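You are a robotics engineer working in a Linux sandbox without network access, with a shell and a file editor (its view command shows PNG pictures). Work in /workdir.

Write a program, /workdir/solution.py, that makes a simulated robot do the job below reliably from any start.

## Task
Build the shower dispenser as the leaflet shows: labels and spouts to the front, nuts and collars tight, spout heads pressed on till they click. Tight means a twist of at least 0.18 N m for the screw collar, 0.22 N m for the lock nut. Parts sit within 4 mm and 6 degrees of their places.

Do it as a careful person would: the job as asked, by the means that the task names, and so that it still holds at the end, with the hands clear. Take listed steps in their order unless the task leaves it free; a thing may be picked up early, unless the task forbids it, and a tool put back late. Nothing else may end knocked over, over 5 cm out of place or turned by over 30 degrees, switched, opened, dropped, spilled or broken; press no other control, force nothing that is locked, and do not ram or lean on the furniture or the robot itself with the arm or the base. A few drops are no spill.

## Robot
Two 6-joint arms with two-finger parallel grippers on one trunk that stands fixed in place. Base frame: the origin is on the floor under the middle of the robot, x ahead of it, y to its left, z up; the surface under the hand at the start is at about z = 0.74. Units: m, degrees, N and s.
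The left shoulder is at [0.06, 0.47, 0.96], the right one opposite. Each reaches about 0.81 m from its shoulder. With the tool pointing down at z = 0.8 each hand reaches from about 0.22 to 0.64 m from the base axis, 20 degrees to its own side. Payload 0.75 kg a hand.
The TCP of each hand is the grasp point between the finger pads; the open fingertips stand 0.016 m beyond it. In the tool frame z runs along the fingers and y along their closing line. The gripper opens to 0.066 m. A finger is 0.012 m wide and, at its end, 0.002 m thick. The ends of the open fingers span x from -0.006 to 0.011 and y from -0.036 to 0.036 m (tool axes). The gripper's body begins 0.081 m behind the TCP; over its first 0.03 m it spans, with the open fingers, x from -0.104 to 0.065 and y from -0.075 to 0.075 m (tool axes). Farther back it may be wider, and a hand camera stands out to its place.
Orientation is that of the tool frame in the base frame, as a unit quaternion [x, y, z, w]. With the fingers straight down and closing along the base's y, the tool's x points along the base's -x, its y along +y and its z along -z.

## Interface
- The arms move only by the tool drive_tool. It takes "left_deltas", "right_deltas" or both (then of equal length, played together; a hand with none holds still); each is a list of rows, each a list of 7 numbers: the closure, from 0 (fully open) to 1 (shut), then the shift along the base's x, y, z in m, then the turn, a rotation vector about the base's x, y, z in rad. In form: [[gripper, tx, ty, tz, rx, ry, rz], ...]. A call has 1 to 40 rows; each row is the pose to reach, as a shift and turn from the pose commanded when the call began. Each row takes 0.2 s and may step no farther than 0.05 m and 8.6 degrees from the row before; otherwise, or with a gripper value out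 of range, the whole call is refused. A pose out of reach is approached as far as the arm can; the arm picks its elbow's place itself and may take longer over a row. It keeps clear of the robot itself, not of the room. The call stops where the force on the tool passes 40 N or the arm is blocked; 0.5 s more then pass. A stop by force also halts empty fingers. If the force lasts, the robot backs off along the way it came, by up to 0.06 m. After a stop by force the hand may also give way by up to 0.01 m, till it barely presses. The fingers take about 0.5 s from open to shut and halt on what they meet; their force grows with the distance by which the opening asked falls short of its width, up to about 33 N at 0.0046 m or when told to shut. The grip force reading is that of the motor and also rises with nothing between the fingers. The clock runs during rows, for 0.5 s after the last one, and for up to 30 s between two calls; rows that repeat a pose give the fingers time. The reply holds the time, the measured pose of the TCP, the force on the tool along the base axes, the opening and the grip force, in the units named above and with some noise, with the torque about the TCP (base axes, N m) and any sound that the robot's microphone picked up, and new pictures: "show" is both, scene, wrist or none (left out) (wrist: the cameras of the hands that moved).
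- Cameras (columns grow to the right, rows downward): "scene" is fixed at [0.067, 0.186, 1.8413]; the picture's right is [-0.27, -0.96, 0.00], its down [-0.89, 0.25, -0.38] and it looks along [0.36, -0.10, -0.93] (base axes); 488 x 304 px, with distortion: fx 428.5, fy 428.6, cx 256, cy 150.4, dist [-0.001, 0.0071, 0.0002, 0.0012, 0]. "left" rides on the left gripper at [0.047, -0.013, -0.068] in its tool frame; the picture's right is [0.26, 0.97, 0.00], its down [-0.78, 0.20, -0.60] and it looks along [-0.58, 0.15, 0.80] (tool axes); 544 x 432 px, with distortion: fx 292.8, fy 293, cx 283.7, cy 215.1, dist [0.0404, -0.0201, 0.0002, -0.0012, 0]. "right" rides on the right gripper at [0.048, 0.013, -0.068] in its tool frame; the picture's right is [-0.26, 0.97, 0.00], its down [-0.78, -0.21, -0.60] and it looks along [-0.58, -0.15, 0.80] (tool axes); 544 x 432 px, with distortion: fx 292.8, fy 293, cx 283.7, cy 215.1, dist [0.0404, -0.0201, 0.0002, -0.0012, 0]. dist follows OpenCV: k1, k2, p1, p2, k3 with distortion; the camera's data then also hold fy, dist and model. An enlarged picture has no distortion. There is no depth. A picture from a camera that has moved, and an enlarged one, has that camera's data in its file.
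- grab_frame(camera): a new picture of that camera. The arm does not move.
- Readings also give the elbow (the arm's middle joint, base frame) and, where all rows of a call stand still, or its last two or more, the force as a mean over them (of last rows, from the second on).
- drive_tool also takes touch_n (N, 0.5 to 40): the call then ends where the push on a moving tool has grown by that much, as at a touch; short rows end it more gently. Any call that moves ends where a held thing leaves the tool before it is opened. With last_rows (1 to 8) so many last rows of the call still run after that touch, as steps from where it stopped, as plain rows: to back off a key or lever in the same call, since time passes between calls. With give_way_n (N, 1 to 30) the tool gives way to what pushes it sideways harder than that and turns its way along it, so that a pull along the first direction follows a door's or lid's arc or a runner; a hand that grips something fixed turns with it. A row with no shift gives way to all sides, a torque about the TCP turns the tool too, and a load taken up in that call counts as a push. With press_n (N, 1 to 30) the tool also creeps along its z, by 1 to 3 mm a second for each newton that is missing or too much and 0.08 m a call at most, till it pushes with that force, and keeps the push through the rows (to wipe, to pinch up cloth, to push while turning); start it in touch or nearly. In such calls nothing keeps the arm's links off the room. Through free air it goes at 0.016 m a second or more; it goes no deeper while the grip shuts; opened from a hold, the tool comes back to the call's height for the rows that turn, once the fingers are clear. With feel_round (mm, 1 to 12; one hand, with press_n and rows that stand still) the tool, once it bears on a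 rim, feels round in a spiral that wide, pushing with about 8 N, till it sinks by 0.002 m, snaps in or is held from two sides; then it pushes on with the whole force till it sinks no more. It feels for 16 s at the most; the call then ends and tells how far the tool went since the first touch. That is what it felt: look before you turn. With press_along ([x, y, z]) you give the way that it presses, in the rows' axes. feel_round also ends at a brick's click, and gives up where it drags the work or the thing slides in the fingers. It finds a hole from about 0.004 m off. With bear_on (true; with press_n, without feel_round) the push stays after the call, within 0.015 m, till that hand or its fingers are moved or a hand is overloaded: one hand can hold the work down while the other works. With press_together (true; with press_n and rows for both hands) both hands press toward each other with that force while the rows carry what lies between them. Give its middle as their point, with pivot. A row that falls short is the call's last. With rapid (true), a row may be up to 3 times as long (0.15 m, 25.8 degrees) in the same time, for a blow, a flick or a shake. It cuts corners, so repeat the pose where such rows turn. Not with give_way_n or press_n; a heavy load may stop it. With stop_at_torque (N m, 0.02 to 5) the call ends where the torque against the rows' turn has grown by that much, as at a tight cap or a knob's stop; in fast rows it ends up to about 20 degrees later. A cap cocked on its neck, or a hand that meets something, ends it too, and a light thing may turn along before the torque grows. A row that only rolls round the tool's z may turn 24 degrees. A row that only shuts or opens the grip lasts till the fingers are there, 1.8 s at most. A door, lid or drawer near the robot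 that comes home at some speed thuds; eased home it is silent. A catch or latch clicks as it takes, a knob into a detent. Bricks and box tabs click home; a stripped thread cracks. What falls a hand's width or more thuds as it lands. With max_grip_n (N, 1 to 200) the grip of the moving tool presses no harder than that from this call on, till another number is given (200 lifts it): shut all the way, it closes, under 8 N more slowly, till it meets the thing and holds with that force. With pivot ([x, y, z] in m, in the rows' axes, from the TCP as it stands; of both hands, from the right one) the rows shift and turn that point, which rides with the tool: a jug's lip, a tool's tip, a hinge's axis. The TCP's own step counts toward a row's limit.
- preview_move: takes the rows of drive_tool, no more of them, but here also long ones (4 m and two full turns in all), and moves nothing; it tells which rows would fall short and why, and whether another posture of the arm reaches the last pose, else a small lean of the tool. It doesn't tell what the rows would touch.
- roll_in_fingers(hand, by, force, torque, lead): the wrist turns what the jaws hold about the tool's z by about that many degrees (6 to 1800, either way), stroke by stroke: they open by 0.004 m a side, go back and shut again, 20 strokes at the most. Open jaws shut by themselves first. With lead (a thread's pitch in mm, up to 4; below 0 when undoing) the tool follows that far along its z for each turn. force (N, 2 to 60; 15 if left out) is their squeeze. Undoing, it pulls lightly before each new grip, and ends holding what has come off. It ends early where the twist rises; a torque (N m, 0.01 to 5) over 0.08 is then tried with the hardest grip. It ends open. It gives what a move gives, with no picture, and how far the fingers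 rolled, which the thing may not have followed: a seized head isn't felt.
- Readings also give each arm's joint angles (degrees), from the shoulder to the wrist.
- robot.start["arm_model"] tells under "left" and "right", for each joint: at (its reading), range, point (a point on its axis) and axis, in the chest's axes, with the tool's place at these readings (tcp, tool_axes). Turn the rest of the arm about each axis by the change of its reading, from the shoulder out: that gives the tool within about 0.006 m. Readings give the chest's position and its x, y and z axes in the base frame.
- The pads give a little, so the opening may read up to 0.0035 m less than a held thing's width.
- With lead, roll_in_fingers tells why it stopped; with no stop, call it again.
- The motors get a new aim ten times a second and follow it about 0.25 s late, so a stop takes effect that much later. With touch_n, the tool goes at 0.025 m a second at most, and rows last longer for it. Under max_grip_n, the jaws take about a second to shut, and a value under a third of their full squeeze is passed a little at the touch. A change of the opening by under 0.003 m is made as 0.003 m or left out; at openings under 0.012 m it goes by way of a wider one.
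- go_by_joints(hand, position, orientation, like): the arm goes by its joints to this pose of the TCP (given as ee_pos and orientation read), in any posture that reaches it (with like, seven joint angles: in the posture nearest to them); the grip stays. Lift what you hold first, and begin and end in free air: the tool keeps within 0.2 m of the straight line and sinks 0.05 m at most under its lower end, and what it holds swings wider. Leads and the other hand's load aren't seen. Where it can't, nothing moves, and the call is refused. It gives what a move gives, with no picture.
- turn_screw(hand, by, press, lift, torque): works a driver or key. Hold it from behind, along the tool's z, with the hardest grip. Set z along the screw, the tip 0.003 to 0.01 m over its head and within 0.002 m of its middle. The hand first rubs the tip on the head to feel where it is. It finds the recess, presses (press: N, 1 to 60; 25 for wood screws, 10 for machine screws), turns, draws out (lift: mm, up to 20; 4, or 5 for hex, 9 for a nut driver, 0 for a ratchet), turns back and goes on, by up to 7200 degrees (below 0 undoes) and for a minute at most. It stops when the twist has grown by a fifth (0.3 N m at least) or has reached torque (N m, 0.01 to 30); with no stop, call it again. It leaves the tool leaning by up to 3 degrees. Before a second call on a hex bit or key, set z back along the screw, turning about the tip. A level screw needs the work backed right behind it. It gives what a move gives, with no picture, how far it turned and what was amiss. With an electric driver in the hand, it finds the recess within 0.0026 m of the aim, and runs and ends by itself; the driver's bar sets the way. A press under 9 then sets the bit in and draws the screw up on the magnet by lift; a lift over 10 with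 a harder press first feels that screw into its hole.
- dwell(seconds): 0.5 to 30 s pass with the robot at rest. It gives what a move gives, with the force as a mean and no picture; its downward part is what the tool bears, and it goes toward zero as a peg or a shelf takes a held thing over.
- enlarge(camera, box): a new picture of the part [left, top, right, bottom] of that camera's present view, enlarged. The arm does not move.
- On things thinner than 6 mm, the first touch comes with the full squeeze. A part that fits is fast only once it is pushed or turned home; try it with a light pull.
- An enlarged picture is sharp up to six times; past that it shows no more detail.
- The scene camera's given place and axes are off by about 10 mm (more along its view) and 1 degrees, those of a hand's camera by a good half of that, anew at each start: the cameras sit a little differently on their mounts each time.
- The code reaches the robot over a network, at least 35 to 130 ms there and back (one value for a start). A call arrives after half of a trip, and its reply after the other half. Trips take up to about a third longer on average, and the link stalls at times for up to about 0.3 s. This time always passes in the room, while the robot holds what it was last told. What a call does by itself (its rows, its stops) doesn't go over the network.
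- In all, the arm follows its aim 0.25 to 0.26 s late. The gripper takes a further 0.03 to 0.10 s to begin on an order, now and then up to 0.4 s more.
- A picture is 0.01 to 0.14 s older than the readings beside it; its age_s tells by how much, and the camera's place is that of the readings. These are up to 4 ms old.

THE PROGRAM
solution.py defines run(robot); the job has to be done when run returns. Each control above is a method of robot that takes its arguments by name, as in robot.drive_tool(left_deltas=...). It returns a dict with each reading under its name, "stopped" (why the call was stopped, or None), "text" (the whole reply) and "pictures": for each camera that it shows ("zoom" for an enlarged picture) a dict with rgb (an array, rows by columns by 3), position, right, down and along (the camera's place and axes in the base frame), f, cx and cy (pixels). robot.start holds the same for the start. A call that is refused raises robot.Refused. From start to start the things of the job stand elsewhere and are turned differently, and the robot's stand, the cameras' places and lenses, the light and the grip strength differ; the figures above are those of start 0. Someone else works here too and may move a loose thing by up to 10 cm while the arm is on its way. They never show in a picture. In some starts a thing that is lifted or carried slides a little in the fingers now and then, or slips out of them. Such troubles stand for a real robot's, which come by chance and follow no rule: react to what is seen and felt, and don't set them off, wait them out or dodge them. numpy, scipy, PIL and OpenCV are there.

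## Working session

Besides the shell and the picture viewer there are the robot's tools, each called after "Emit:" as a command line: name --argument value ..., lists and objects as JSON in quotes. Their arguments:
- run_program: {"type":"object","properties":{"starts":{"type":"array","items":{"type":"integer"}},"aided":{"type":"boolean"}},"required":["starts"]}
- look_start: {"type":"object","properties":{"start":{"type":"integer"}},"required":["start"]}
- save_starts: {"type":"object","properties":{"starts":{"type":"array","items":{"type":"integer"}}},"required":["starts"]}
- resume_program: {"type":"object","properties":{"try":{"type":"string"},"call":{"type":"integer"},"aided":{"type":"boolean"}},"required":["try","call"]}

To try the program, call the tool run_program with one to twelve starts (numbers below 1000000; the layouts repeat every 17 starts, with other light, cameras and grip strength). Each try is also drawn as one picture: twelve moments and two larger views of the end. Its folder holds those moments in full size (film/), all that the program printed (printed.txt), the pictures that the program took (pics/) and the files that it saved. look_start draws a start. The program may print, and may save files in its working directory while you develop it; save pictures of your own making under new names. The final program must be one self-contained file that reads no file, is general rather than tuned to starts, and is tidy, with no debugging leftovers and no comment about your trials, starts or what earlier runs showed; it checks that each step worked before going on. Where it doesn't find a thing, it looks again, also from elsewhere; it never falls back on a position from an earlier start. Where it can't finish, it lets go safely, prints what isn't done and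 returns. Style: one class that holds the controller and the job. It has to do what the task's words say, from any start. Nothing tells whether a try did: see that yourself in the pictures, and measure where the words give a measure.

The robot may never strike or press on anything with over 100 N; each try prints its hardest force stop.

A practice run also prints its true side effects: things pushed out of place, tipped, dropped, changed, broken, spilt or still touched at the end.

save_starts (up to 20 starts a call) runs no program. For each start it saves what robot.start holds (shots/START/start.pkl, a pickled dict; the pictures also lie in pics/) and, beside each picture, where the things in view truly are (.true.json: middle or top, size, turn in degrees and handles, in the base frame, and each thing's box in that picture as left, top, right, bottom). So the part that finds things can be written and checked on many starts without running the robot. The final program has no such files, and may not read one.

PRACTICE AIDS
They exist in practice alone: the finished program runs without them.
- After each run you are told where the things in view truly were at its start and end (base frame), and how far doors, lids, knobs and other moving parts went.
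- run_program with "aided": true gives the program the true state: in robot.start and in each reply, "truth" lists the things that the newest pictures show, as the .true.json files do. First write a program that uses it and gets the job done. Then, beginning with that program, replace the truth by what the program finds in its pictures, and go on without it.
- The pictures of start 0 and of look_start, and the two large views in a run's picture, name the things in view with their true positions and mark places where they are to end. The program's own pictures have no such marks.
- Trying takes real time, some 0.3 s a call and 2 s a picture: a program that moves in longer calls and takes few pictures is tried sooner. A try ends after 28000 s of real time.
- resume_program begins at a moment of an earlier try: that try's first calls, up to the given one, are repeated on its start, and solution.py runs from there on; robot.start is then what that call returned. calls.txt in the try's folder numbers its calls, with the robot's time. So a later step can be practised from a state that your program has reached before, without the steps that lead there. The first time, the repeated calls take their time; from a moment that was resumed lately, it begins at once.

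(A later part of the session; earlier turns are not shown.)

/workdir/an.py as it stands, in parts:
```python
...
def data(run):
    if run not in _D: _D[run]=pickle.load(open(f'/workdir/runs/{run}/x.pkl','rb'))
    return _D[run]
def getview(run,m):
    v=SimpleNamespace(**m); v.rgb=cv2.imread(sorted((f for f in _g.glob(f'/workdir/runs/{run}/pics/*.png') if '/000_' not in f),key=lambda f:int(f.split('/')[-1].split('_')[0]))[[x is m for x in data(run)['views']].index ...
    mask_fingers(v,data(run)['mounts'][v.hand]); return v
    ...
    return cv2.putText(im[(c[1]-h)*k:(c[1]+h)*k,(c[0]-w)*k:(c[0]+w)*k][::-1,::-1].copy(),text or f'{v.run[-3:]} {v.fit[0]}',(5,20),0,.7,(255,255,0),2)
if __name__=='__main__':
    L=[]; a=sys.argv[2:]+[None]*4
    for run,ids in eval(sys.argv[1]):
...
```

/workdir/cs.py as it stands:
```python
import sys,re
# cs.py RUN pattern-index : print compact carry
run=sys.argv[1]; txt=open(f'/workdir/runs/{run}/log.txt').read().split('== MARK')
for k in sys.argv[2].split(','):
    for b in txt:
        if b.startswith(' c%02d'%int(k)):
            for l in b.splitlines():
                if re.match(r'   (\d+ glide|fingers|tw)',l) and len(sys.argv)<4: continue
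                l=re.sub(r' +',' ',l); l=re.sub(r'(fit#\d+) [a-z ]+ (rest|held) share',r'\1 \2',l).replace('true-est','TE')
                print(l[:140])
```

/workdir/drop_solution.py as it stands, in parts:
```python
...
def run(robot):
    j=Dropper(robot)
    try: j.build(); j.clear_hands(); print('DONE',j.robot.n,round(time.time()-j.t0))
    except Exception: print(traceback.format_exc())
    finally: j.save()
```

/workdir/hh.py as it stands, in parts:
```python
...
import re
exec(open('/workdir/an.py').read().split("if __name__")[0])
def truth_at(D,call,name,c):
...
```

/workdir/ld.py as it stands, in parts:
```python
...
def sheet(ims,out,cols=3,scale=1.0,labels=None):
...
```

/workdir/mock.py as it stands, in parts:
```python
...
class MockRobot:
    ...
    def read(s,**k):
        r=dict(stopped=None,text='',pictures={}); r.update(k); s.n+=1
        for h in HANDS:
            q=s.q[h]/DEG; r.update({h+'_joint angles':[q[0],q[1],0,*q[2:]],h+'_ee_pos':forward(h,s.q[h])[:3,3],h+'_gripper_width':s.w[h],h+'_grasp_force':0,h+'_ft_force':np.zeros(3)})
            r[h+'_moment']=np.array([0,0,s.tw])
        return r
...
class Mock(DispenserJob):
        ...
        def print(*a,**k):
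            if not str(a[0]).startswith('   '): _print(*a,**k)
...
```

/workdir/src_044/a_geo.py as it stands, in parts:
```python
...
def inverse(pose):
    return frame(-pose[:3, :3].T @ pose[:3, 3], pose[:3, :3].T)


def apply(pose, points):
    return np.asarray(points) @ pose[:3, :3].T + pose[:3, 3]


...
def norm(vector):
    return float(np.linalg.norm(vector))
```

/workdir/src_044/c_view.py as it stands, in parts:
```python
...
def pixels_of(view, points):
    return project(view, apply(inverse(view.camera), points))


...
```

View /workdir/v/a.png

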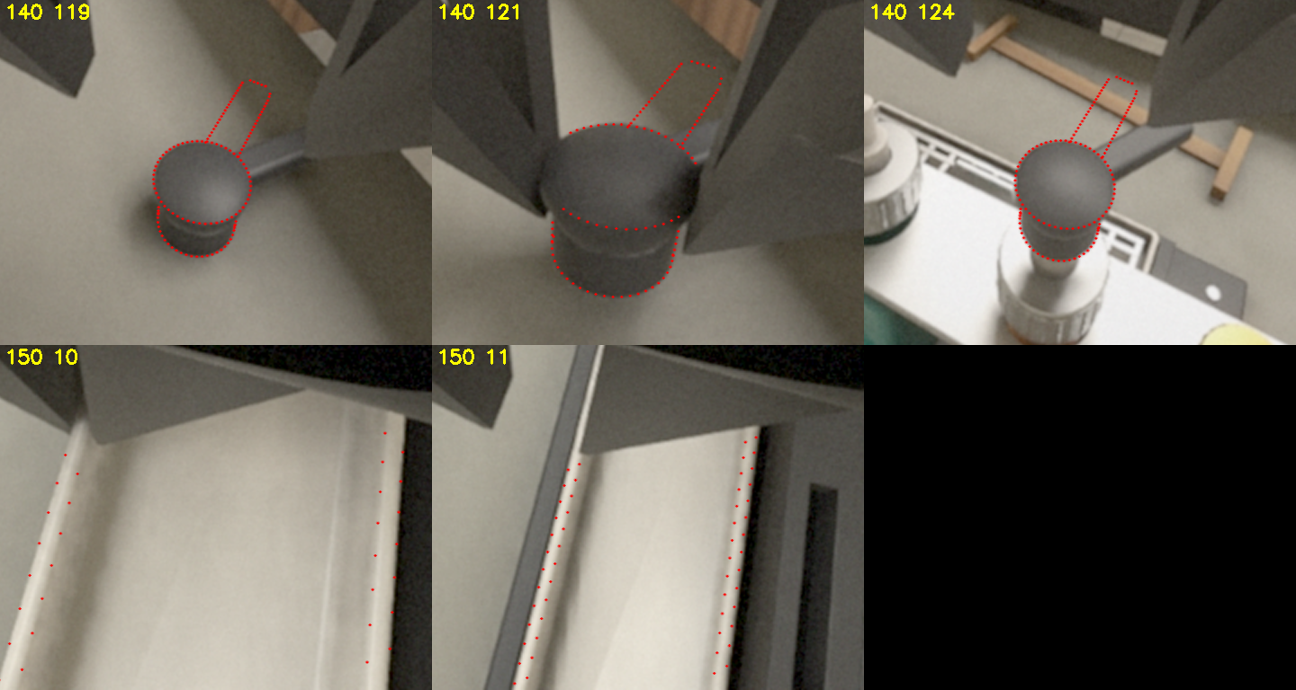

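```bash
cd /workdir && cat > t80.py <<'E'
import re,glob,sys,numpy as np
rows=[]
for d in sorted(glob.glob('runs/0[34]?_start*')):
    try: txt=open(d+'/log.txt').read()
    except: continue
    for b in txt.split('== MARK')[1:]:
        m=re.search(r'CARRY (.*?) ([lr]) g(\d+) lean(-?\d+) az(\d+)>([\d.]+).*to \[(.*?)\]',b)
        r=re.search(r'RESULT .*?\[(.*?)\] true-est \[(.*?)\] yaw (-?\d+) tilt (\d+)',b)
        t=re.findall(r'TAP (\d+) stuck (-?[\d.]+)',b)
        if m and r and t and sys.argv[1] in m[1]:
            to=[float(x) for x in m[7].split()]; res=[float(x) for x in r[1].split()]; te=[float(x) for x in r[2].split()]
            if abs(to[0])>90 or abs(to[1])>140 or to[2]<3: continue
            rows.append((d[5:8]+'_'+d.split('start')[1],m[3],m[4],int(t[-1][0]),float(t[-1][1]),res[2],res[2]+te[2],int(r[4]),[float(x[1]) for x in t[:-1]][:6]))
A=np.array([r[4:8] for r in rows]); print(len(rows),'stuck pct',np.percentile(A[:,0],[0,10,50,90,97,100]),'res z',np.percentile(A[:,1],[0,10,50,90,97,100]))
for r in rows:
    if r[4]>float(sys.argv[2]) or r[7]>2 or r[6]>2.4 or (len(sys.argv)>3 and r[3]>1): print(r)
E
python t80.py pan 1.5 x; python t80.py grid 2.5 x;  python t80.py sign 3;  python t80.py flask 3; python t80.py yoke 2.5; python t80.py insert 3; python cs.py 044_start151 5; cat src/h_ctrl.py | sed -n 1,269p
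```

```text
31 stuck pct [-0.8  -0.5   0.3   2.    3.01  3.1 ] res z [-2.01  -1.3   -1.     1.43   1.738  1.81 ]
('037_110', '2', '-20', 1, 3.1, 1.56, 2.96, 2, [])
('037_111', '2', '-15', 3, 1.3, -1.09, 0.010000000000000009, 0, [3.7, 3.9])
('043_118', '2', '-10', 3, -0.2, -1.3, 0.0, 0, [5.3, 5.1])
('043_120', '2', '35', 4, 1.4, -0.77, 0.030000000000000027, 0, [6.1, 5.6, 4.4])
('043_124', '2', '-15', 3, 0.2, -1.25, -0.050000000000000044, 0, [5.5, 5.0])
('043_130', '2', '-10', 1, 2.7, 1.43, 3.0300000000000002, 2, [])
('044_149', '2', '-5', 1, 3.0, 1.73, 3.0300000000000002, 2, [])
('044_150', '2', '-15', 1, 2.0, 1.81, 3.01, 8, [])
36 stuck pct [0.  0.4 0.9 3.4 3.6 4.9] res z [0.14   0.575  1.015  2.535  3.1185 4.1   ]
('037_110', '6', '15', 4, 0.9, 0.7, 0.0, 0, [4.1, 3.9, 3.7])
('043_118', '6', '-15', 2, 2.2, 0.69, -0.010000000000000009, 0, [3.5])
('043_120', '6', '40', 2, 1.0, 0.99, -0.010000000000000009, 0, [3.6])
('043_130', '6', '0', 1, 3.2, 3.09, 2.9899999999999998, 2, [])
('043_130', '6', '0', 1, 3.3, 2.64, 3.04, 2, [])
('043_130', '6', '0', 2, 1.0, 0.59, -0.010000000000000009, 0, [3.6])
('044_145', '6', '15', 1, 3.0, 0.85, 0.04999999999999993, 0, [])
('044_149', '38', '-25', 1, 3.5, 4.1, 2.9999999999999996, 2, [])
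('044_149', '6', '0', 1, 3.6, 3.12, 3.02, 2, [])
('044_149', '6', '0', 1, 3.6, 2.43, 3.0300000000000002, 2, [])
('044_150', '6', '-10', 1, 4.9, 1.12, 3.02, 8, [])
94 stuck pct [-3.2   -1.1    0.1    1.61   3.221  4.1  ] res z [-1.48  -1.084 -0.62   0.078  0.32   0.37 ]
('037_110', '5', '-10', 1, 3.3, -1.09, 0.010000000000000009, 0, [])
('037_112', '5', '-20', 1, 3.2, -0.72, -0.020000000000000018, 0, [])
('037_113', '5', '-15', 2, 3.4, -0.64, -0.040000000000000036, 0, [3.9])
('037_114', '5', '-20', 1, 3.2, -0.62, -0.020000000000000018, 0, [])
('043_132', '5', '0', 1, 3.2, -0.79, 0.010000000000000009, 0, [])
('044_144', '5', '-10', 1, 4.1, -0.79, 0.010000000000000009, 0, [])
('044_151', '5', '-40', 1, 2.9, -0.12, 5.9799999999999995, 20, [])
95 stuck pct [-1.8  -0.96  0.    1.06  1.4   1.5 ] res z [-1.97   -0.96   -0.03    0.536   1.1588  1.56  ]
32 stuck pct [-1.1   -0.5   -0.05   1.29   1.507  1.6  ] res z [-1.11   -0.703   0.11    0.767   1.1103  1.38  ]
80 stuck pct [-1.    -0.6   -0.1    0.6    1.063  2.5  ] res z [-1.24   -0.695  -0.23    0.233   0.5204  0.7   ]
 c05 228 real 779 cpu 82 sim 408
CARRY body wash sign l g5 lean-40 az90>90 c5.2 span to [-42. -72. 22.]
 fit#23 rest 0.51 n108 [ 0.71 -2.49 -0.01 0. -0.02 -0.06] TE [-0.8 2.8 5.6] yaw 0 tilt 15
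 fit#24 rest 0.55 n107 [-0.05 -1.21 -0.05 0.01 -0. 1.21] TE [-0.8 4. 5.6] yaw 0 tilt 15
 fit#25 held 0.45 [-3.01 1.94 -0.64 -0.05 -1.34 -0.58] tilt 1.1 TE [-2. 7.2 6. ] yaw 0 tilt 15
 fit#26 held 0.50 [ 0.03 -0.05 0.17 -0.02 -0.02 0.01] tilt 0.2 TE [-0.1 6.3 7.4] yaw 0 tilt 14
 TAP 1 stuck 2.9 at [ 0.85 -2.83 -0.66 -0.37 -0.09] TE [0.4 6.1 7.1] yaw 0 tilt 13
 INSERTED body wash sign taps 1
 fit#27 rest 0.44 n102 [ 0.1 -0.38 -0.12 0. 0. -0.88] TE [ 0. -1.2 6.1] yaw 1 tilt 20
 RESULT body wash sign [ 0.1 -0.38 -0.12 0. 0. -0.88] TE [ 0. -1.2 6.1] yaw 1 tilt 20
# ---------------------------------------------------------------- the controller and the job

class DispenserJob:
    """Drives the two arms, keeps track of where things are, and builds the dispenser.

    A step that does not work out raises RuntimeError.
    """

    def __init__(self, robot):
        self.robot = robot
        self.reply, self.joints = None, {}
        self.loads = {hand: None for hand in HANDS}
        self.note(robot.start)
        self.aims = {hand: self.joints[hand] - slackness(hand, self.joints[hand])[0] for hand in HANDS}
        self.learning = {hand: 1.0 for hand in HANDS}
        self.closures = {hand: 0.0 for hand in HANDS}
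        self.errors = {hand: np.zeros(len(ERROR_SPREAD)) for hand in HANDS}
        self.mounts = {}
        for hand in HANDS:
            picture = robot.start["pictures"][hand]
            camera = frame(picture["position"], np.c_[picture["right"], picture["down"], picture["along"]])
            self.mounts[hand] = inverse(forward(hand, self.joints[hand])) @ camera
        self.base = None
        self.sightings, self.whites, self.slots, self.steps = [], {}, [], []
        self.platform = thing("platform", PLATFORM, flat(0, 0))
        self.things = [thing("table", TABLE_TOP, flat(0, 0)), self.platform]
        self.unknown = [thing("anything on the table", TABLE_LOAD, flat(0, 0))]
        self.random = np.random.default_rng(0)

    # ------------------------------------------------------------ where the hands are

    def note(self, reply):
        if "left_ee_pos" in reply:
            self.reply = reply
            heard = reply.get("heard") or ""
            self.joints = {hand: read_joints(reply, hand) for hand in HANDS}
            for hand, load in self.loads.items():
                if load:
                    load.part.pose = self.tool(hand) @ load.hold
                    load.part.clicked = "snap" in heard or load.part.clicked and "pop" not in heard
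        return reply

    def true_joints(self, hand, joints):
        return joints + joint_errors(hand, joints, self.errors[hand])

    def tool(self, hand, joints=None):
        """The tool's true pose at these readings."""
        return forward(hand, self.true_joints(hand, self.joints[hand] if joints is None else joints))

    def opening(self, hand):
        return self.reply[hand + "_gripper_width"]

    def mount(self, hand):
        return self.mounts[hand] @ nudge(self.errors[hand][12:])

    def joints_for(self, hand, pose, like=None):
        """The readings at which the tool truly has this pose; None if it is out of reach."""
        joints = backward(hand, pose, like)
        if joints is None:
            return None
        joints = joints - joint_errors(hand, joints, self.errors[hand])
        return joints if within_limits(joints) else None

    # ------------------------------------------------------------ moving

    def aims_along(self, hand, path, lead):
        """Aims, a row apart, that lead the joints along a path, each ahead of its joint by the friction's play."""
        aims, last = [self.aims[hand]], self.joints[hand]
        for joints in path:
            sag, play = slackness(hand, joints)
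            way, rest = np.where(abs(lead) > 0.2 * DEG, lead, joints - last), joints - sag + lead
            moved = abs(way) > 0.04 * DEG
            aim = np.where(moved, rest + np.sign(way) * play, np.clip(aims[-1], rest - play, rest + play))
            last = np.where(moved, joints, last)
            aims += joint_path(hand, aims[-1], aim, 0.042)
        return aims

    def drive(self, paths, free=True, lead=0.0, **options):
        """Follow paths of joint readings; free says that the hands end up touching nothing."""
        aims = {hand: self.aims_along(hand, path, lead) for hand, path in paths.items()}
        length = max(len(each) for each in aims.values())
        for first in range(0, length - 1, 40):
            for hand, each in aims.items():
                poses = [forward(hand, aim) for aim in (each + each[-1:] * (length - len(each)))[first:first + 41]]
                options[hand + "_deltas"] = [
                    [self.closures[hand], *(pose - poses[0])[:3, 3].tolist(), *rotvec(pose @ inverse(poses[0])).tolist()]
                    for pose in poses[1:]]
            try:
                reply = self.note(self.robot.drive_tool(**options))
            except self.robot.Refused as refusal:
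                raise RuntimeError("a move was refused: %s" % refusal)
            if reply["stopped"]:
                break
        for hand, path in paths.items():
            sag, play = slackness(hand, self.joints[hand])
            aim = aims[hand][-1] + free * self.learning[hand] * (self.joints[hand] - path[-1])
            self.learning[hand] = 1.0 if reply["stopped"] else LEARNING if free else self.learning[hand]
            play = 0 if reply["stopped"] else play + 0.5 * DEG if free else np.pi
            self.aims[hand] = np.clip(aim, self.joints[hand] - sag - play, self.joints[hand] - sag + play)
        return reply

    def swing(self, goals, **options):
        """Move one or both hands by their joints to these readings."""
        count = max(len(joint_path(hand, self.joints[hand], goal)) for hand, goal in goals.items())
        return self.drive({hand: joint_path(hand, self.joints[hand], goal, count=count) + [goal]
                           for hand, goal in goals.items()}, **options)

    def set_fingers(self, openings, **options):
        for hand, opening in openings.items():
            self.closures[hand] = float(np.clip(1 - opening / FULL_OPENING, 0, 1))
        return self.drive({hand: [self.joints[hand]] * 3 for hand in openings}, free=False, **options)

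    # ------------------------------------------------------------ looking

    def look(self, hand, box=None):
        """A picture from this hand's camera, or an enlarged part of it."""
        if box is None:
            picture = self.note(self.robot.grab_frame(camera=hand))["pictures"][hand]
        else:
            picture = self.robot.enlarge(camera=hand, box=[int(side) for side in box])["pictures"]["zoom"]
        return self.locate_view(make_view(picture, hand, self.joints[hand], self.opening(hand)))

    def locate_view(self, view):
        view.camera = self.tool(view.hand, view.joints) @ self.mount(view.hand)
        view.white = self.whites.get(view.hand)
        mask_fingers(view, self.mounts[view.hand])
        return view

    def viewpoint(self, hand, point, axes, distance, slope=(-0.02, -0.42)):
        """The pose with these axes from which the camera shows a point at this distance and slope."""
        spot = apply(self.mount(hand), unit(np.r_[slope, 1.0]) * distance)
        return frame(point - axes @ spot, axes)

    def lookouts(self, spot, hands, side, count):
        """Some hands with readings from which they see a spot; those that see it most nearly from a side come first."""
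        goals = []
        for _ in range(4000):
            hand = hands[self.random.integers(len(hands))]
            heading = np.arctan2(*(spot - shoulder_of(hand))[1::-1])
            yaw, lean, toward = self.random.uniform((-110, 0, -50), (110, 50, 50)) * DEG
            axes = tool_axes(heading + yaw, lean, heading + toward)
            pose = self.viewpoint(hand, spot, axes, self.random.uniform(0.2, 0.42))
            goal, eye = self.joints_for(hand, pose), (pose @ self.mount(hand))[:3, 3]
            if goal is None or goal[2] < 28 * DEG or pose[2, 3] > 1.12 or self.room(hand, goal) < 0.02:
                continue
            if not hidden_among(self.things, (spot + 0.04 * unit(eye - spot))[None], eye)[0]:
                goals.append((unit(eye - spot) @ side, hand, goal))
            if len(goals) == count:
                break
        return [goal[1:] for goal in sorted(goals, key=lambda goal: -goal[0])]

    def peer(self, spot, hands=HANDS, side=UP, choice=60):
        """A picture of a spot from the best of a choice of free places."""
        for hand, goal in itertools.chain.from_iterable(self.lookouts(spot, hands, side, choice)[:2] for _ in range(3)):
            try:
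                self.park(other_hand(hand))
                self.travel(hand, goal)
                return self.look(hand)
            except RuntimeError as trouble:
                print("Looking from elsewhere: %s." % trouble)
        raise RuntimeError("there is no place to look from")

    # ------------------------------------------------------------ calibration

    def sight_base(self, view, spread, guess=None):
        """Fit the base in a picture; a good fit is kept for the calibration."""
        guess = self.base if guess is None else guess
        eye = view.camera[:3, 3]
        fit = fit_edges([(view, lambda values: visible_edges(BASE, guess @ nudge(values), eye),
                          lambda values: inverse(view.camera) @ guess @ nudge(values))], spread, 200)
        if fit.share < 0.45 or fit.count < 250:
            return None
        seen = inverse(view.camera) @ guess @ nudge(fit.values)
        covariance = 30 * np.linalg.inv(fit.information) + np.diag(np.r_[[0.2 * MM] * 3, [0.05 * DEG] * 3] ** 2)
        pose = view.camera @ seen
        slopes = np.kron(np.eye(2), pose[:3, :3].T) @ jacobian(view.hand, view.joints, pose[:3, 3])
        covariance += slopes @ slopes.T * (0.1 * DEG) ** 2
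        self.sightings.append(SimpleNamespace(hand=view.hand, joints=view.joints, seen=seen,
                                              weights=np.linalg.cholesky(np.linalg.inv(covariance)).T))
        return pose

    def calibrate(self):
        """Find the base's place and the arms' errors that explain all sightings of the base."""
        size = len(ERROR_SPREAD)
        prior = np.r_[np.zeros(3), np.tile(ERROR_SPREAD ** -2.0, 2)]
        for _ in range(6):
            information = np.diag(prior + 1e-6)
            push = -prior * np.r_[np.zeros(3), self.errors["left"], self.errors["right"]]
            for sighting in self.sightings:
                hand, joints = sighting.hand, sighting.joints
                pose = self.tool(hand, joints) @ self.mount(hand) @ sighting.seen
                local = np.kron(np.eye(2), pose[:3, :3].T)
                by_joint = local @ jacobian(hand, joints + self.errors[hand][:6], pose[:3, 3])
                slopes = np.zeros((6, len(prior)))
                slopes[:, :3] = -local[:, [0, 1, 5]]
                first = 3 + size * HANDS.index(hand)
                slopes[:, first:first + size] = np.c_[by_joint, by_joint * weight_torques(hand, joints),
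                                                      carry_over(inverse(sighting.seen))]
                slopes, miss = sighting.weights @ slopes, sighting.weights @ gap(pose, self.base)
                trust = (1 + miss @ miss / 25) ** -0.5
                information += trust * slopes.T @ slopes
                push += trust * miss @ slopes
            step = np.linalg.solve(information, push)
            self.base = flat(*(self.base[:2, 3] + step[:2]), yaw_of(self.base) + step[2])
            for hand, change in zip(HANDS, step[3:].reshape(2, size)):
                self.errors[hand] = self.errors[hand] + change

    def find_mounts(self):
        """Find where the cameras truly sit on the grippers."""
        self.swing({hand: self.joints_for(hand, frame((0.5, SIDE[hand] * 0.5, 1.08), tool_axes())) for hand in HANDS})
        views = []
        for opening in (0.034, 0.05, FULL_OPENING):
            self.set_fingers({hand: opening for hand in HANDS})
            views += [self.look(hand) for hand in HANDS]
        for hand in HANDS:
            self.mounts[hand], _ = find_mount([view for view in views if view.hand == hand], self.mounts[hand])

    def park_joints(self, hand):
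        return self.joints_for(hand, frame((0.3, SIDE[hand] * 0.47, 1.08), tool_axes()))

    def first_sight(self, hand):
        """Look for the base from above the table's middle until a picture shows it well."""
        side = SIDE[hand]
        wide = np.r_[8 * MM, 8 * MM, 12 * MM, 2.5 * DEG, 2.5 * DEG, 2 * DEG]
        spots = [(0.45, 0.0), (0.45, 0.1 * side), (0.5, -0.08 * side), (0.4, 0.2 * side), (0.55, 0.1 * side)]
        if self.base is not None:
            spots.insert(0, apply(self.base, (-0.035, 0, 0))[:2])
        for _ in range(8):
            spot = np.r_[spots.pop(0), TABLE]
            spots.append(spot[:2] + (0.02, 0.03 * side))
            poses = [self.viewpoint(hand, spot, tool_axes(-side * 12 * DEG, lean * DEG, -side * 60 * DEG), 0.38)
                     for lean in range(0, 60, 5)]
            goals = [self.joints_for(hand, pose) for pose in poses]
            self.swing({hand: next(goal for goal in goals if goal is not None and goal[2] > 30 * DEG)})
            view = self.look(hand)
            score, guess = rough_base(view)
            if score < 0.5:
                continue
            pose = self.sight_base(view, wide, guess) if score > 1.0 else None
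            if pose is not None:
                self.base = flat(*pose[:2, 3], yaw_of(pose)) if self.base is None else self.base
                self.calibrate()
                return
            spots.insert(0, apply(guess, (-0.035, 0, 0))[:2])
        raise RuntimeError("the dispenser's base was not found")

    def study_base(self, hand):
        """Look at the base from many postures and learn the arm's errors from it; gives the pictures."""
        views = []
        for _ in range(45):
            view = self.peer(apply(self.base, (-0.03, self.random.uniform(-0.05, 0.1) * SIDE[hand], 0.02)), [hand], choice=1)
            if self.sight_base(view, np.r_[[4 * MM] * 3, [1 * DEG] * 3]) is not None:
                views.append(view)
                self.calibrate()
            if len(views) == 18:
                return views
        raise RuntimeError("the %s camera does not see the base well enough" % hand)

    def get_ready(self):
        """Learn the cameras' mounts, the arms' errors and the base's place; gives pictures taken on the way."""
        self.find_mounts()
        views = []
        for hand in HANDS:
            self.first_sight(hand)
            self.unknown[1:] = [thing("anything behind the base", BACKDROP, self.base @ frame((0.07, 0, 0), turn_y(30 * DEG)))]
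            views += self.study_base(hand)[::2]
            self.park(hand)
        self.things.append(thing("base", BASE, self.base))
        return [self.locate_view(view) for view in views]
```

```bash
cd /workdir && grep -n -A22 "DROPPED lock nut" runs/044_start150/log.txt | cut -c1-150 | head -30; grep -n -B12 -A8 "over: the lock nut is not" runs/044_start144/log.txt | cut -c1-150; grep -n -A12 "DROPPED spout" runs/044_start147/log.txt | cut -c1-150; cat src/i_move.py
```

```text
430:DROPPED lock nut row 2
431-Starting over: dropped.
432-   fingers {'right': (35, 0.0351, 0.0)}
433-   533 glide z93.4 miss [-0.84 -0.64 -0.26] rot [ 0.03  0.26 -0.07] Fz -6.7 
434-   534 glide z132.2 miss [-0.33 -0.24 -0.3 ] rot [ 0.09  0.33 -0.18] Fz -5.3 
435- cand lock nut ['0.00/0.36', '0.00/0.22', '0.00/0.22', '0.00/0.16'] [ 230.17 -330.87  739.9 ] -8 0
436- cand lock nut ['0.00/0.32', '0.00/0.22', '0.00/0.19', '0.00/0.18'] [ 230.03 -331.17  739.91] -7 0
437- cand lock nut ['0.00/0.31', '0.00/0.12', '0.00/0.19', '0.00/0.17'] [ 230.01 -331.19  739.92] -7 0
438- cand lock nut ['0.03/0.39', '0.00/0.29', '0.00/0.17', '0.00/0.15'] [ 191.32 -266.64  741.1 ] -7 0
439- cand lock nut ['0.03/0.39', '0.00/0.25', '0.00/0.18', '0.00/0.14'] [ 191.32 -266.64  741.1 ] -7 0
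440- cand lock nut ['0.03/0.48', '0.00/0.25', '0.00/0.22', '0.00/0.14'] [ 191.3  -267.47  740.92] -8 0
441- cand lock nut ['0.03/0.48', '0.00/0.25', '0.00/0.22', '0.00/0.14'] [ 191.3  -267.47  740.92] -8 0
442- cand lock nut ['0.03/0.43', '0.00/0.22', '0.00/0.17', '0.00/0.14'] [ 191.09 -267.15  741.17] -8 0
443- cand lock nut ['0.03/0.43', '0.00/0.22', '0.00/0.16', '0.00/0.14'] [ 191.09 -267.15  741.17] -8 0
444- cand lock nut ['0.03/0.46', '0.00/0.22', '0.00/0.11', '0.00/0.14'] [ 191.13 -267.35  741.02] -8 0
445- cand lock nut ['0.03/0.46', '0.00/0.22', '0.00/0.11', '0.00/0.14'] [ 191.13 -267.35  741.02] -8 0
446- cand lock nut ['0.03/0.52', '0.00/0.22', '0.00/0.11', '0.00/0.14'] [ 191.08 -267.72  740.87] -7 0
447- cand lock nut ['0.03/0.52', '0.00/0.22', '0.00/0.11', '0.00/0.14'] [ 191.08 -267.72  740.87] -7 0
448- cand lock nut ['0.03/0.52', '0.00/0.22', '0.00/0.19', '0.00/0.14'] [ 191.08 -267.72  740.87] -7 0
449- cand lock nut ['0.03/0.52', '0.00/0.22', '0.00/0.19', '0.00/0.14'] [ 191.08 -267.72  740.87] -7 0
450- cand lock nut ['0.03/0.52', '0.00/0.22', '0.00/0.19', '0.00/0.14'] [ 191.08 -267.72  740.87] -7 0
451- cand lock nut ['0.03/0.52', '0.00/0.22', '0.00/0.14', '0.00/0.14'] [ 191.08 -267.72  740.87] -7 0
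452- cand lock nut ['0.03/0.52', '0.00/0.22', '0.00/0.14', '0.00/0.14'] [ 191.08 -267.72  740.87] -7 0
590-   fingers {'right': (0, 0.0, 24.7)}
591-DROPPED lock nut row 1
592-Starting over: dropped.
593-   fingers {'right': (35, 0.035, 0.0)}
594-   711 glide z90.9 miss [-2.25 -0.88 -0.31] rot [ 0.1   0.29 -0.02] Fz -6.8 
595-   712 glide z129.9 miss [-1.03  0.26  0.18] rot [-0.   -0.14 -0.05] Fz -6.1 
596- cand lock nut ['0.13/0.36', '0.00/0.18', '0.00/0.16', '0.00/0.23'] [ 208.04 -369.18  740.15] -7 0
597-FOUND lock nut [ 208.04 -369.18  740.15] tilt 0 
598-== MARK c18 718 real 2081 cpu 164 sim 1364
599-CARRY lock nut r g27 lean-25 az345>30.0 c4.1 span 150.0 to [   0.  -132.   116.3]
600-   fingers {'right': (43, 0.043, 0.1)}
601-  fit#86 lock nut rest share 0.30 n102 [ 0.05  0.86  0.05  0.   -0.01 -0.  ] 
602:Starting over: the lock nut is not where it was.
603-   fingers {'right': (35, 0.035, 0.1)}
604-   723 glide z102.3 miss [-0.85 -0.33 -0.3 ] rot [-0.04  0.21  0.08] Fz -5.5 
605-   724 glide z138.4 miss [-1.38 -0.06 -0.8 ] rot [-0.08 -0.03 -0.22] Fz -4.4 
606- cand lock nut ['0.00/0.31', '0.00/0.22', '0.00/0.23', '0.00/0.27'] [ 205.42 -362.89  740.13] -7 0
607- cand lock nut ['0.00/0.33', '0.00/0.13', '0.00/0.24', '0.00/0.33'] [ 208.33 -369.36  739.83] -8 0
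608- cand lock nut ['0.00/0.34', '0.00/0.23', '0.00/0.15', '0.00/0.34'] [ 208.24 -369.33  739.76] -8 0
609- cand lock nut ['0.00/0.31', '0.00/0.15', '0.00/0.18', '0.00/0.31'] [ 208.2  -369.2   739.77] -8 0
610- cand lock nut ['0.00/0.31', '0.00/0.15', '0.00/0.18', '0.00/0.31'] [ 208.2  -369.2   739.77] -8 0
1048:DROPPED spout head row 2
1049-Starting over: dropped.
1050-   fingers {'right': (35, 0.035, 0.0)}
1051-   1126 glide z94.1 miss [-1.82 -0.11 -0.64] rot [ 0.04  0.01 -0.08] Fz -6.2 
1052-   1127 glide z132.8 miss [-0.35  0.32 -0.2 ] rot [ 0.02  0.01 -0.18] Fz -4.9 
1053- cand spout head ['0.00/0.33', '0.00/0.23', '0.00/0.21', '0.00/0.07'] [ 227.02 -422.85  740.13] -70 0
1054- cand spout head ['0.00/0.31', '0.00/0.22', '0.00/0.19', '0.00/0.08'] [ 227.03 -423.37  740.01] -70 0
1055- cand spout head ['0.00/0.28', '0.00/0.22', '0.00/0.21', '0.00/0.09'] [ 227.24 -424.43  740.32] -74 0
1056- cand spout head ['0.00/0.25', '0.00/0.19', '0.00/0.21', '0.00/0.07'] [ 227.12 -423.46  740.06] -70 0
1057- cand spout head ['0.00/0.25', '0.00/0.19', '0.00/0.21', '0.00/0.07'] [ 227.12 -423.46  740.06] -70 0
1058- cand spout head ['0.00/0.29', '0.00/0.19', '0.00/0.22', '0.00/0.06'] [ 227.49 -424.75  739.87] -71 0
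1059- cand spout head ['0.00/0.29', '0.00/0.19', '0.00/0.22', '0.00/0.06'] [ 227.49 -424.75  739.87] -71 0
1060- cand spout head ['0.00/0.30', '0.00/0.25', '0.00/0.21', '0.00/0.07'] [ 227.54 -424.85  739.72] -74 0
    # ------------------------------------------------------------ finding a way

    def obstacles(self, hand):
        load = self.loads[hand]
        return [one for one in self.things + self.unknown if not load or one is not load.part]

    def room(self, hand, joints):
        """The least room that the arm and its load have at these readings."""
        load = self.loads[hand]
        balls = arm_balls(hand, self.true_joints(hand, joints), load.width if load else self.opening(hand))
        if load:
            outline = shape_balls(load.part.shape, self.tool(hand, joints) @ load.hold)
            balls = np.r_[balls, outline, (outline - (PLATFORM_DOUBT, 0, 0, 0))[outline[:, 0] < 0.21]]
        return clearances(balls, self.obstacles(hand)).min()

    def stretch(self, hand, start, end):
        """Readings from start to end; a load stays upright on the way. None where that cannot be."""
        if not self.loads[hand]:
            return joint_path(hand, start, end)
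        first, last = self.tool(hand, start), self.tool(hand, end)
        wrists = [apply(pose, (0, 0, -TOOL_LENGTH)) for pose in (first, last)]
        yaw = yaw_of(last @ inverse(first))
        rest = rotvec(turn_z(-yaw) @ (last @ inverse(first))[:3, :3])
        for swing in (yaw, yaw - np.sign(yaw) * 2 * np.pi):
            count = 1 + int(max(norm(wrists[1] - wrists[0]) + 0.15 * abs(swing), 0.3 * (abs(swing) + norm(rest))) / 0.028)
            path = [start]
            for share in np.arange(1, count + 1) / count:
                axes = turn_z(share * swing) @ turn(share * rest) @ first[:3, :3]
                wrist = wrists[0] + share * (wrists[1] - wrists[0])
                joints = self.joints_for(hand, frame(wrist + TOOL_LENGTH * axes[:, 2], axes), path[-1])
                if joints is None or abs(joints - path[-1]).max() > 20 * DEG:
                    break
                path.append(joints)
            if len(path) > count and abs(path[-1] - end).max() < 2 * DEG:
                return path[1:-1] + [end]
        return None

    def lifted(self, hand, joints, height, aside=(0, 0, 0), yaw=0.0):
        """The readings with the tool raised to a height, drawn toward the shoulder where it must be."""
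        pose = self.tool(hand, joints)
        pose = frame(pose[:3, 3] + aside + max(0.0, height - pose[2, 3]) * UP, turn_z(yaw) @ pose[:3, :3])
        inward = unit((shoulder_of(hand) - pose[:3, 3]) * (1, 1, 0))
        for pull in np.arange(0, 0.2, 0.01):
            found = self.joints_for(hand, shifted(pose, pull * inward), joints)
            if found is not None and found[2] > 24 * DEG:
                return found
        return None

    def route(self, hand, start, goal, margins=(0.02, 0.012, 0.006), tries=150):
        """A path of readings that keeps clear of everything, by the first margin that it can; None if there is none."""
        ends = [(self.tool(hand, joints), self.room(hand, joints)) for joints in (start, goal)]

        def is_clear(joints, margin):
            pose = self.tool(hand, joints)
            aways = [(norm((pose - end)[:3, 3]) + 0.05 * norm((pose - end)[:3, :3]), room) for end, room in ends]
            return self.room(hand, joints) > min([margin] + [room - 2 * MM + 6 * margin * away for away, room in aways])

        def detours():
            yield []
            for height in np.arange(min(end[2, 3] for end, _ in ends) + 0.04, 1.16, 0.04):
                yield [self.lifted(hand, joints, height) for joints in (start, goal)]
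            for _ in range(tries):
                height, aside = self.random.uniform(0.9, 1.2), self.random.normal(0, (0.07, 0.1, 0))
                middle = self.lifted(hand, (start, goal)[self.random.integers(2)], height, aside, self.random.normal())
                raised = [self.lifted(hand, joints, self.random.uniform(height - 0.15, height)) for joints in (start, goal)]
                if self.random.random() < 0.4:
                    back = unit(self.random.normal(-ends[0][0][:3, 2], self.random.uniform(0, 1.5)))
                    raised[0] = self.joints_for(hand, shifted(ends[0][0], self.random.uniform(0.03, 0.12) * back), start)
                yield [raised[0], middle, raised[1]]

        for margin, stops in ((margin, stops) for margin in margins for stops in detours()):
            if any(stop is None for stop in stops) or not all(is_clear(stop, margin) for stop in stops):
                continue
            corners = [start] + stops + [goal]
            pieces = [self.stretch(hand, *pair) for pair in zip(corners, corners[1:])]
            if None in pieces:
                continue
            path = [joints for piece in pieces for joints in piece + piece[-1:]]
            if all(is_clear(joints, margin) and is_clear((joints + before) / 2, margin)
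                   for before, joints in zip([start] + path, path)):
                return path
        return None

    def travel(self, hand, goal):
        """Go round everything to a pose or to joint readings."""
        goal = self.joints_for(hand, goal) if goal.ndim == 2 else goal
        path = None if goal is None else self.route(hand, self.joints[hand], goal)
        if path is None:
            raise RuntimeError("no clear way for the %s arm" % hand)
        if self.drive({hand: path})["stopped"]:
            raise RuntimeError("the %s arm was stopped on its way" % hand)

    def line_to(self, hand, pose, step, start=None):
        """Readings along a straight line to a pose."""
        joints = self.joints[hand] if start is None else start
        first = self.tool(hand, joints)
        move = gap(first, pose)
        count, path = 1 + int(max(norm(move[:3]), 0.3 * norm(move[3:])) / step), []
        for share in np.arange(1, count + 1) / count:
            joints = self.joints_for(hand, first @ nudge(share * move), joints)
            if joints is None:
                raise RuntimeError("out of the %s arm's reach" % hand)
            path.append(joints)
        return path

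    def glide(self, hand, pose, step=0.015, **options):
        path = self.line_to(hand, pose, step)
        return self.drive({hand: path + path[-1:]}, **options)

    def steady(self, hand, pose, point, tolerance, tries=4):
        """Go to a pose again until a point of the tool stands over its place within the tolerance."""
        for _ in range(tries):
            miss = apply(self.tool(hand), point) - apply(pose, point)
            if norm(miss * (1, 1, 0.6)) < tolerance:
                break
            self.glide(hand, pose)

    def park(self, hand):
        if abs(self.joints[hand] - self.park_joints(hand)).max() > 5 * DEG:
            self.travel(hand, self.park_joints(hand))

    # ------------------------------------------------------------ choosing grasps

    def grasp_options(self, part, place, slack, keys=None, quick=False):
        """The cost, the best azimuth and the opening of every grasp that a hand can make on the part at this place."""
        sort, options = part.sort, {}
        near = [one for one in self.things + self.unknown if one is not part and is_near(one, place.pose)]
        near.append(thing(part.name, part.shape, place.pose))
        for hand, (index, way) in itertools.product(HANDS, enumerate(sort.grips)):
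            for lean, azimuth in itertools.product(way.leans, way.azimuths):
                key = (hand, index, lean, azimuth % sort.period)
                if keys is not None and key not in keys or quick and azimuth % 45:
                    continue
                pose = place.pose @ grasp_pose(way, azimuth, lean)
                cost, bound = way.cost + (lean / 45) ** 2, options.get(key, (np.inf,))[0]
                steps = []
                for shift in ((place.depth + HOVER) * UP, 0, -0.03 * pose[:3, 2], -STAND_OFF * pose[:3, 2])[:4 - 3 * quick]:
                    steps.append(self.joints_for(hand, shifted(pose, shift), steps[0] if steps else None))
                    cost += strain(steps[-1]) / (1 if quick else 3)
                    if cost >= bound:
                        break
                for joints in steps:
                    if not quick and cost < bound:
                        balls = arm_balls(hand, self.true_joints(hand, joints), gape(way, slack))
                        cost += crowding(balls, near) / 2
                        if pose[0, 3] < 0.34:
                            aimed = arm_balls(hand, joints - slackness(hand, joints)[0], gape(way, slack))
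                            cost += crowding(aimed, [self.platform]) / 4
                if cost < bound:
                    options[key] = (cost, azimuth, gape(way, slack))
        return options

    def table_rests(self, part):
        """Free places on the table where a part can be set down for another grasp."""
        others = [one for one in self.things if one is not part and one.name != "table"]
        rests = []
        for _ in range(1500):
            x, y = self.base[:2, 3] + self.random.uniform((-0.22, -0.42), (0.1, 0.42))
            pose = flat(x, y, self.random.uniform(-np.pi, np.pi))
            if x > 0.22 and clearances(shape_balls(part.shape, pose), others).min() > 0.02:
                rests.append(berth(pose))
        return rests[:160]

    def has_way(self, leg):
        """Whether the part can be carried as the leg plans it."""
        hand, way = leg.hand, leg.way
        ends = [shifted(place.pose @ grasp_pose(way, azimuth, leg.lean), (place.depth + HOVER) * UP)
                for place, azimuth in ((leg.part, leg.azimuth), (leg.place, leg.end_azimuth))]
        ends = [self.joints_for(hand, pose) for pose in ends]
        self.loads[hand] = SimpleNamespace(part=leg.part, width=way.width, hold=inverse(grasp_pose(way, leg.azimuth, leg.lean)))
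        path = all(end is not None for end in ends) and self.route(hand, *ends, (0.012,), 15)
        self.loads[hand] = None
        return bool(path)

    def plan_leg(self, part, goal, rests=None):
        """The next carry that brings a part toward its goal: straight there, or to a rest on the way.

        Its cost is endless where there is none.
        """
        def legs_between(starts, ends, place):
            return [SimpleNamespace(cost=starts[key][0] + ends[key][0] + sum(likeness_of(key, old) for old in part.failures),
                                    key=key, part=part, hand=key[0], way=part.sort.grips[key[1]], lean=key[2],
                                    azimuth=starts[key][1], gape=starts[key][2], place=place, final=place is goal,
                                    end_azimuth=ends[key][1], span=ends[key][-1])
                    for key in starts if key in ends]

        def relays(rest, quick):
            options = self.grasp_options(part, rest, WIDE_SLACK, starts.keys() | ends.keys(), quick)
            onward = min(cheapest(legs_between(options, ends, goal)).cost, 40 + 50 * norm((rest.pose - goal.pose)[:2, 3]))
            legs = legs_between(starts, options, rest)
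            for leg in legs:
                leg.cost += RELAY_COST + onward
            return legs

        def first_with_way(legs):
            return next(filter(self.has_way, sorted(legs, key=lambda leg: leg.cost)[:10]), cheapest([]))

        screwed = part.sort.thread and goal.rise
        ends = self.stroke_options(part, goal) if screwed else self.grasp_options(part, goal, NARROW_SLACK)
        if screwed and is_started(part, goal):
            return cheapest(legs_between(ends, ends, goal))
        starts = self.grasp_options(part, part, WIDE_SLACK)
        for key, (cost, *rest) in self.grasp_options(part, part, NARROW_SLACK).items():
            starts.setdefault(key, (cost + 2, *rest))
        direct = first_with_way(legs_between(starts, ends, goal))
        if not starts or not ends or direct.cost < RELAY_COST + 2:
            return direct
        rests = sorted(self.table_rests(part) if rests is None else rests, key=lambda rest: cheapest(relays(rest, True)).cost)
        return cheapest([direct, first_with_way([leg for rest in rests[:12] for leg in relays(rest, False)])])
```

```bash
cd /workdir && cat > t81.py <<'E'
exec(open('/workdir/an.py').read().split("\nif __name__")[0])
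def near_views(run,call0,call1,P,n=2,k=3,w=50):
    out=[]
    for m in data(run)['views']:
        if call0<=m['call']<=call1:
            v=SimpleNamespace(**m); d=norm(v.camera[:3,3]-P); px=pixels_of(v,np.array([P]))[0]
            if w<px[0]<544-w and w<px[1]<432-w and apply(inverse(v.camera),np.array(P))[2]>0: out.append((d,m['call'],m,px.astype(int)))
    L=[]
    for d,c,m,px in sorted(out,key=lambda x:x[0])[:n]:
        v=getview(run,m); im=cv2.resize(gam(v.rgb[px[1]-w:px[1]+w,px[0]-w:px[0]+w]),None,fx=k,fy=k,interpolation=cv2.INTER_CUBIC)[::-1,::-1].copy()
        L.append(cv2.putText(im,f'{run[-3:]} c{c}',(5,20),0,.6,(255,255,0),2))
    return L
if __name__=='__main__':
    L=near_views('044_start150',533,700,(.23,-.331,.75),3)+near_views('044_start144',711,800,(.208,-.369,.75),3)+near_views('044_start147',1126,1300,(.227,-.423,.75),3)+near_views('044_start151',180,222,(.468,.335,.76),3)
    sheet(L,'v/a.png',6,.8)
E
python t81.py
```

```text
(no output)
```

View /workdir/v/a.png

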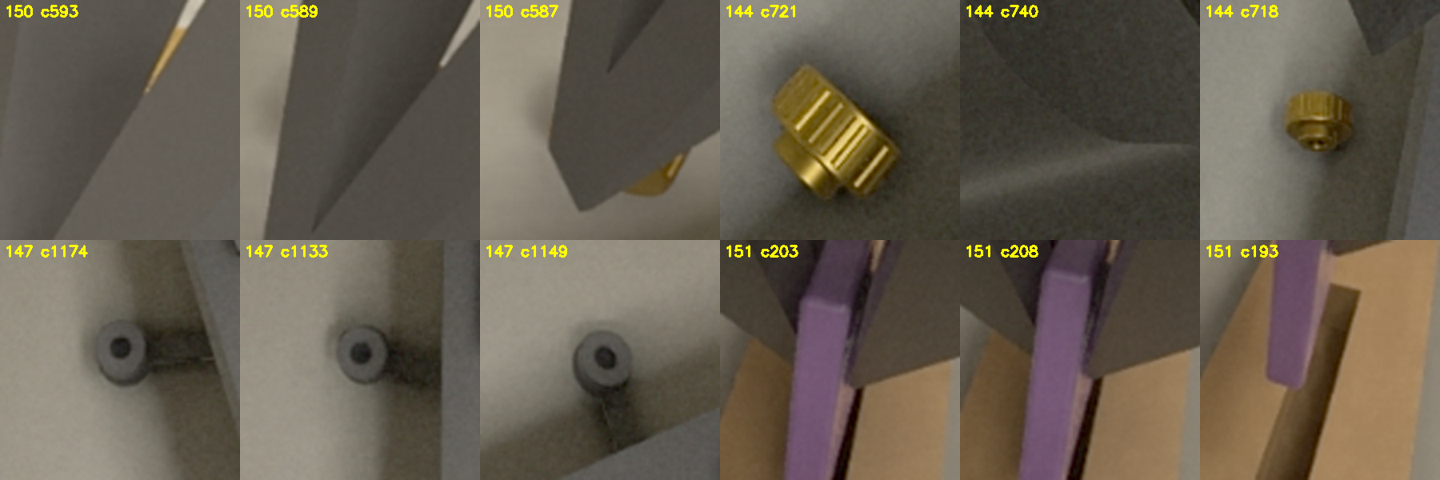

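```bash
cd /workdir && for r in 151 147 143 141; do python - <<E
import re
txt=open('runs/044_start$r/log.txt').read().split('== MARK')
for b in txt:
    m=re.search(r'INSERTED spout head taps (\d+)',b)
    if m and int(m[1])>4:
        print('$r',b.splitlines()[0][:12],re.sub(' +',' ',b.splitlines()[1]))
        L=[re.sub(' +',' ',l).replace('true-est','TE')[:110] for l in b.splitlines() if 'TAP' in l or 'RESULT' in l or ('held share' in l and False)]
        print('\n'.join(L[:5]+L[-3:] if len(L)>8 else L))
E
done
```

```text
151  c30 1072 re CARRY spout head r g27 lean50 az24>24 c8.3 span to [ -0. 72. 160.3]
 TAP 1 stuck 7.0 at [ 2.53 2.74 0.89 -1.26 0.72] TE [-177.7 -268.8 -170.2] yaw 0 tilt 0
 TAP 2 stuck 6.4 at [ 1.35 2.28 0.37 -0.92 0.68] TE [-176.6 -268.4 -169.7] yaw 0 tilt 0
 TAP 3 stuck 6.5 at [ 1.59 0.74 0.68 -0.95 0.39] TE [-176.8 -266.9 -169.7] yaw 0 tilt 0
 TAP 4 stuck 6.9 at [ 2.04 3.5 0.77 -1.06 0.2 ] TE [-177.3 -269.7 -170. ] yaw 0 tilt 0
 TAP 5 stuck 5.1 at [-0.5 1.09 0.32 -0.81 -0.21] TE [-174.8 -267.5 -168.3] yaw 0 tilt 0
 TAP 29 stuck 7.0 at [ 3.63 2.73 0.67 -0.85 0.04] TE [-178.9 -269. -170.2] yaw 0 tilt 0
 TAP 30 stuck 3.1 at [-1.41 0.77 0.46 -0.52 -0.28] TE [-173.9 -267.2 -166.5] yaw 0 tilt 0
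 RESULT spout head [-1.05 -0.27 -0.55 0. 0. 0.08] TE [-174.3 -266.1 -158.2] yaw 0 tilt 0
151  c31 1261 re CARRY spout head r g27 lean-40 az204>204 c3.5 span to [ 0. 0. 160.3]
 TAP 1 stuck 3.5 at [ 1.42 1.86 0.56 -0.86 0.05] TE [-0.3 0.8 0.2] yaw 0 tilt 1
 TAP 2 stuck 3.2 at [ 1.49 1.52 0.28 -0.68 0.48] TE [-0.4 1.2 0.5] yaw 0 tilt 1
 TAP 3 stuck 3.6 at [ 1.26 0.67 0.41 -0.46 0.46] TE [-0.2 1.1 0. ] yaw 0 tilt 2
 TAP 4 stuck 3.6 at [ 1.93 1.71 0.47 -0.42 0.13] TE [0.2 1. 1. ] yaw 0 tilt 1
 TAP 5 stuck 3.6 at [-0.22 1.04 0.43 -0.54 -0.1 ] TE [-0.7 1.6 0. ] yaw 0 tilt 2
 TAP 6 stuck 2.6 at [ 2.83 1.02 0.5 -0.47 -0.12] TE [-0.7 1.6 1. ] yaw 0 tilt 1
 RESULT spout head [ 0.27 0.7 -0.47 0. 0. -0.53] TE [-0.2 0.7 0.7] yaw 0 tilt 1
147  c26 1003 re CARRY spout head r g27 lean40 az24>24 c4.5 span to [ 0. 72. 160.3]
 TAP 1 stuck 8.0 at [ 2.75 2.07 0.75 -0.98 0.06] TE [-5.8 -0.7 -0.2] yaw 0 tilt 1
 TAP 2 stuck 7.8 at [ 0.57 2.58 0.8 -0.71 0.71] TE [-5.6 -1. -0.1] yaw 0 tilt 1
 TAP 3 stuck 7.0 at [ 2.52 1.69 0.81 -1.31 0.47] TE [-6.5 -1.2 1.9] yaw 0 tilt 9
 TAP 4 stuck 8.1 at [ 1.03 4.11 0.56 -1.06 0.39] TE [-4. -1.6 -0.3] yaw 1 tilt 3
 TAP 5 stuck 4.2 at [ 0.05 0.99 0.71 -0.71 -0.17] TE [-4.1 -1.7 -0.5] yaw 1 tilt 3
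 TAP 6 stuck 2.5 at [ 1.39 0.67 0.17 -0.93 0.17] TE [-4.4 -1.3 0.3] yaw 1 tilt 3
 RESULT spout head [ 0.01 -0.95 0.3 0. 0. 1.18] TE [-8.2 -2.4 -0.1] yaw 0 tilt 1
147  c27 1052 re CARRY spout head r g27 lean30 az12>12 c2.0 span to [ 0. 0. 160.3]
 TAP 1 stuck 4.5 at [ 2.23 0.53 0.31 -0.76 0.18] TE [-7.5 -2.2 1.2] yaw 0 tilt 1
 TAP 2 stuck 6.9 at [ 0.91 2.97 0.6 -0.56 0.57] TE [-7.2 -2.5 0.7] yaw 0 tilt 1
 TAP 3 stuck 6.7 at [ 2.74 0.8 0.7 -0.85 0.41] TE [-7. -2.3 1.1] yaw 0 tilt 1
 TAP 4 stuck 6.6 at [ 2.66 3.1 0.88 -1.05 0.35] TE [-7.9 -2.6 1.2] yaw 0 tilt 1
 TAP 5 stuck 6.8 at [ 0.16 2.45 0.94 -0.95 0.06] TE [-7.4 -2. 1. ] yaw 0 tilt 2
 TAP 7 stuck 6.4 at [ 1.01 3.93 0.59 -0.46 0.23] TE [-8.3 -2.5 1.2] yaw 0 tilt 1
 TAP 8 stuck 0.5 at [ 2.33 -1.74 0.2 -0.68 0.37] TE [-7.6 -1.9 1.2] yaw 0 tilt 1
 RESULT spout head [ 1.61 -1.61 -0.97 0. 0. -0.2 ] TE [-9. -2.2 1.2] yaw 0 tilt 1
143  c21 919 rea CARRY spout head r g27 lean-40 az204>204 c2.7 span to [ 0. 72. 160.3]
 TAP 1 stuck 3.7 at [ 0.8 1.57 0.51 -0.69 0.15] TE [-0.6 -3.1 0. ] yaw 0 tilt 1
 TAP 2 stuck 5.7 at [ 2.74 2.98 1.02 -1.13 0.25] TE [-1.5 -3.4 1.2] yaw 0 tilt 2
 TAP 3 stuck 5.8 at [ 1.58 3.18 1.11 -1.07 0.55] TE [-1.3 -3.5 0. ] yaw -2 tilt 1
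 TAP 4 stuck 6.7 at [ 2.36 3.26 0.68 -0.77 0.2 ] TE [-1.1 -3.8 -0. ] yaw -1 tilt 1
 TAP 5 stuck 4.2 at [ 0.19 1.24 0.39 -0.57 -0.19] TE [-1. -3.9 -0.5] yaw 0 tilt 2
 TAP 6 stuck 1.2 at [ 2.04 0.32 0.46 -0.47 0. ] TE [-0.9 -3.9 0.4] yaw -1 tilt 2
 RESULT spout head [ 0.3 -0.52 -0.56 0. 0. -1.38] TE [-1.2 -4.5 0.8] yaw 0 tilt 2
141  c28 1101 re CARRY spout head r g27 lean20 az30>30 c1.5 span to [ 0. 0. 160.3]
 TAP 1 stuck 5.1 at [ 0.89 0.77 0.48 -0.63 -0.19] TE [0.4 0.2 0.6] yaw -1 tilt 2
 TAP 2 stuck 5.8 at [ 0.53 1.78 0.99 -0.73 0.25] TE [0.7 0.4 0.9] yaw 0 tilt 2
 TAP 3 stuck 4.7 at [ 0.89 -0.13 0.53 -0.61 0.44] TE [0.3 0.3 0.9] yaw 0 tilt 2
 TAP 4 stuck 5.2 at [ 1.89 2.86 0.67 -0.76 0.26] TE [0.4 0.3 1.5] yaw 0 tilt 2
 TAP 5 stuck 3.0 at [-0.89 0.84 0.46 -0.63 0.2 ] TE [0.1 0.2 0.6] yaw 0 tilt 2
 RESULT spout head [-0.51 -0.97 -0.78 0. 0. -0.57] TE [-0.4 -0.2 1. ] yaw 0 tilt 2
```

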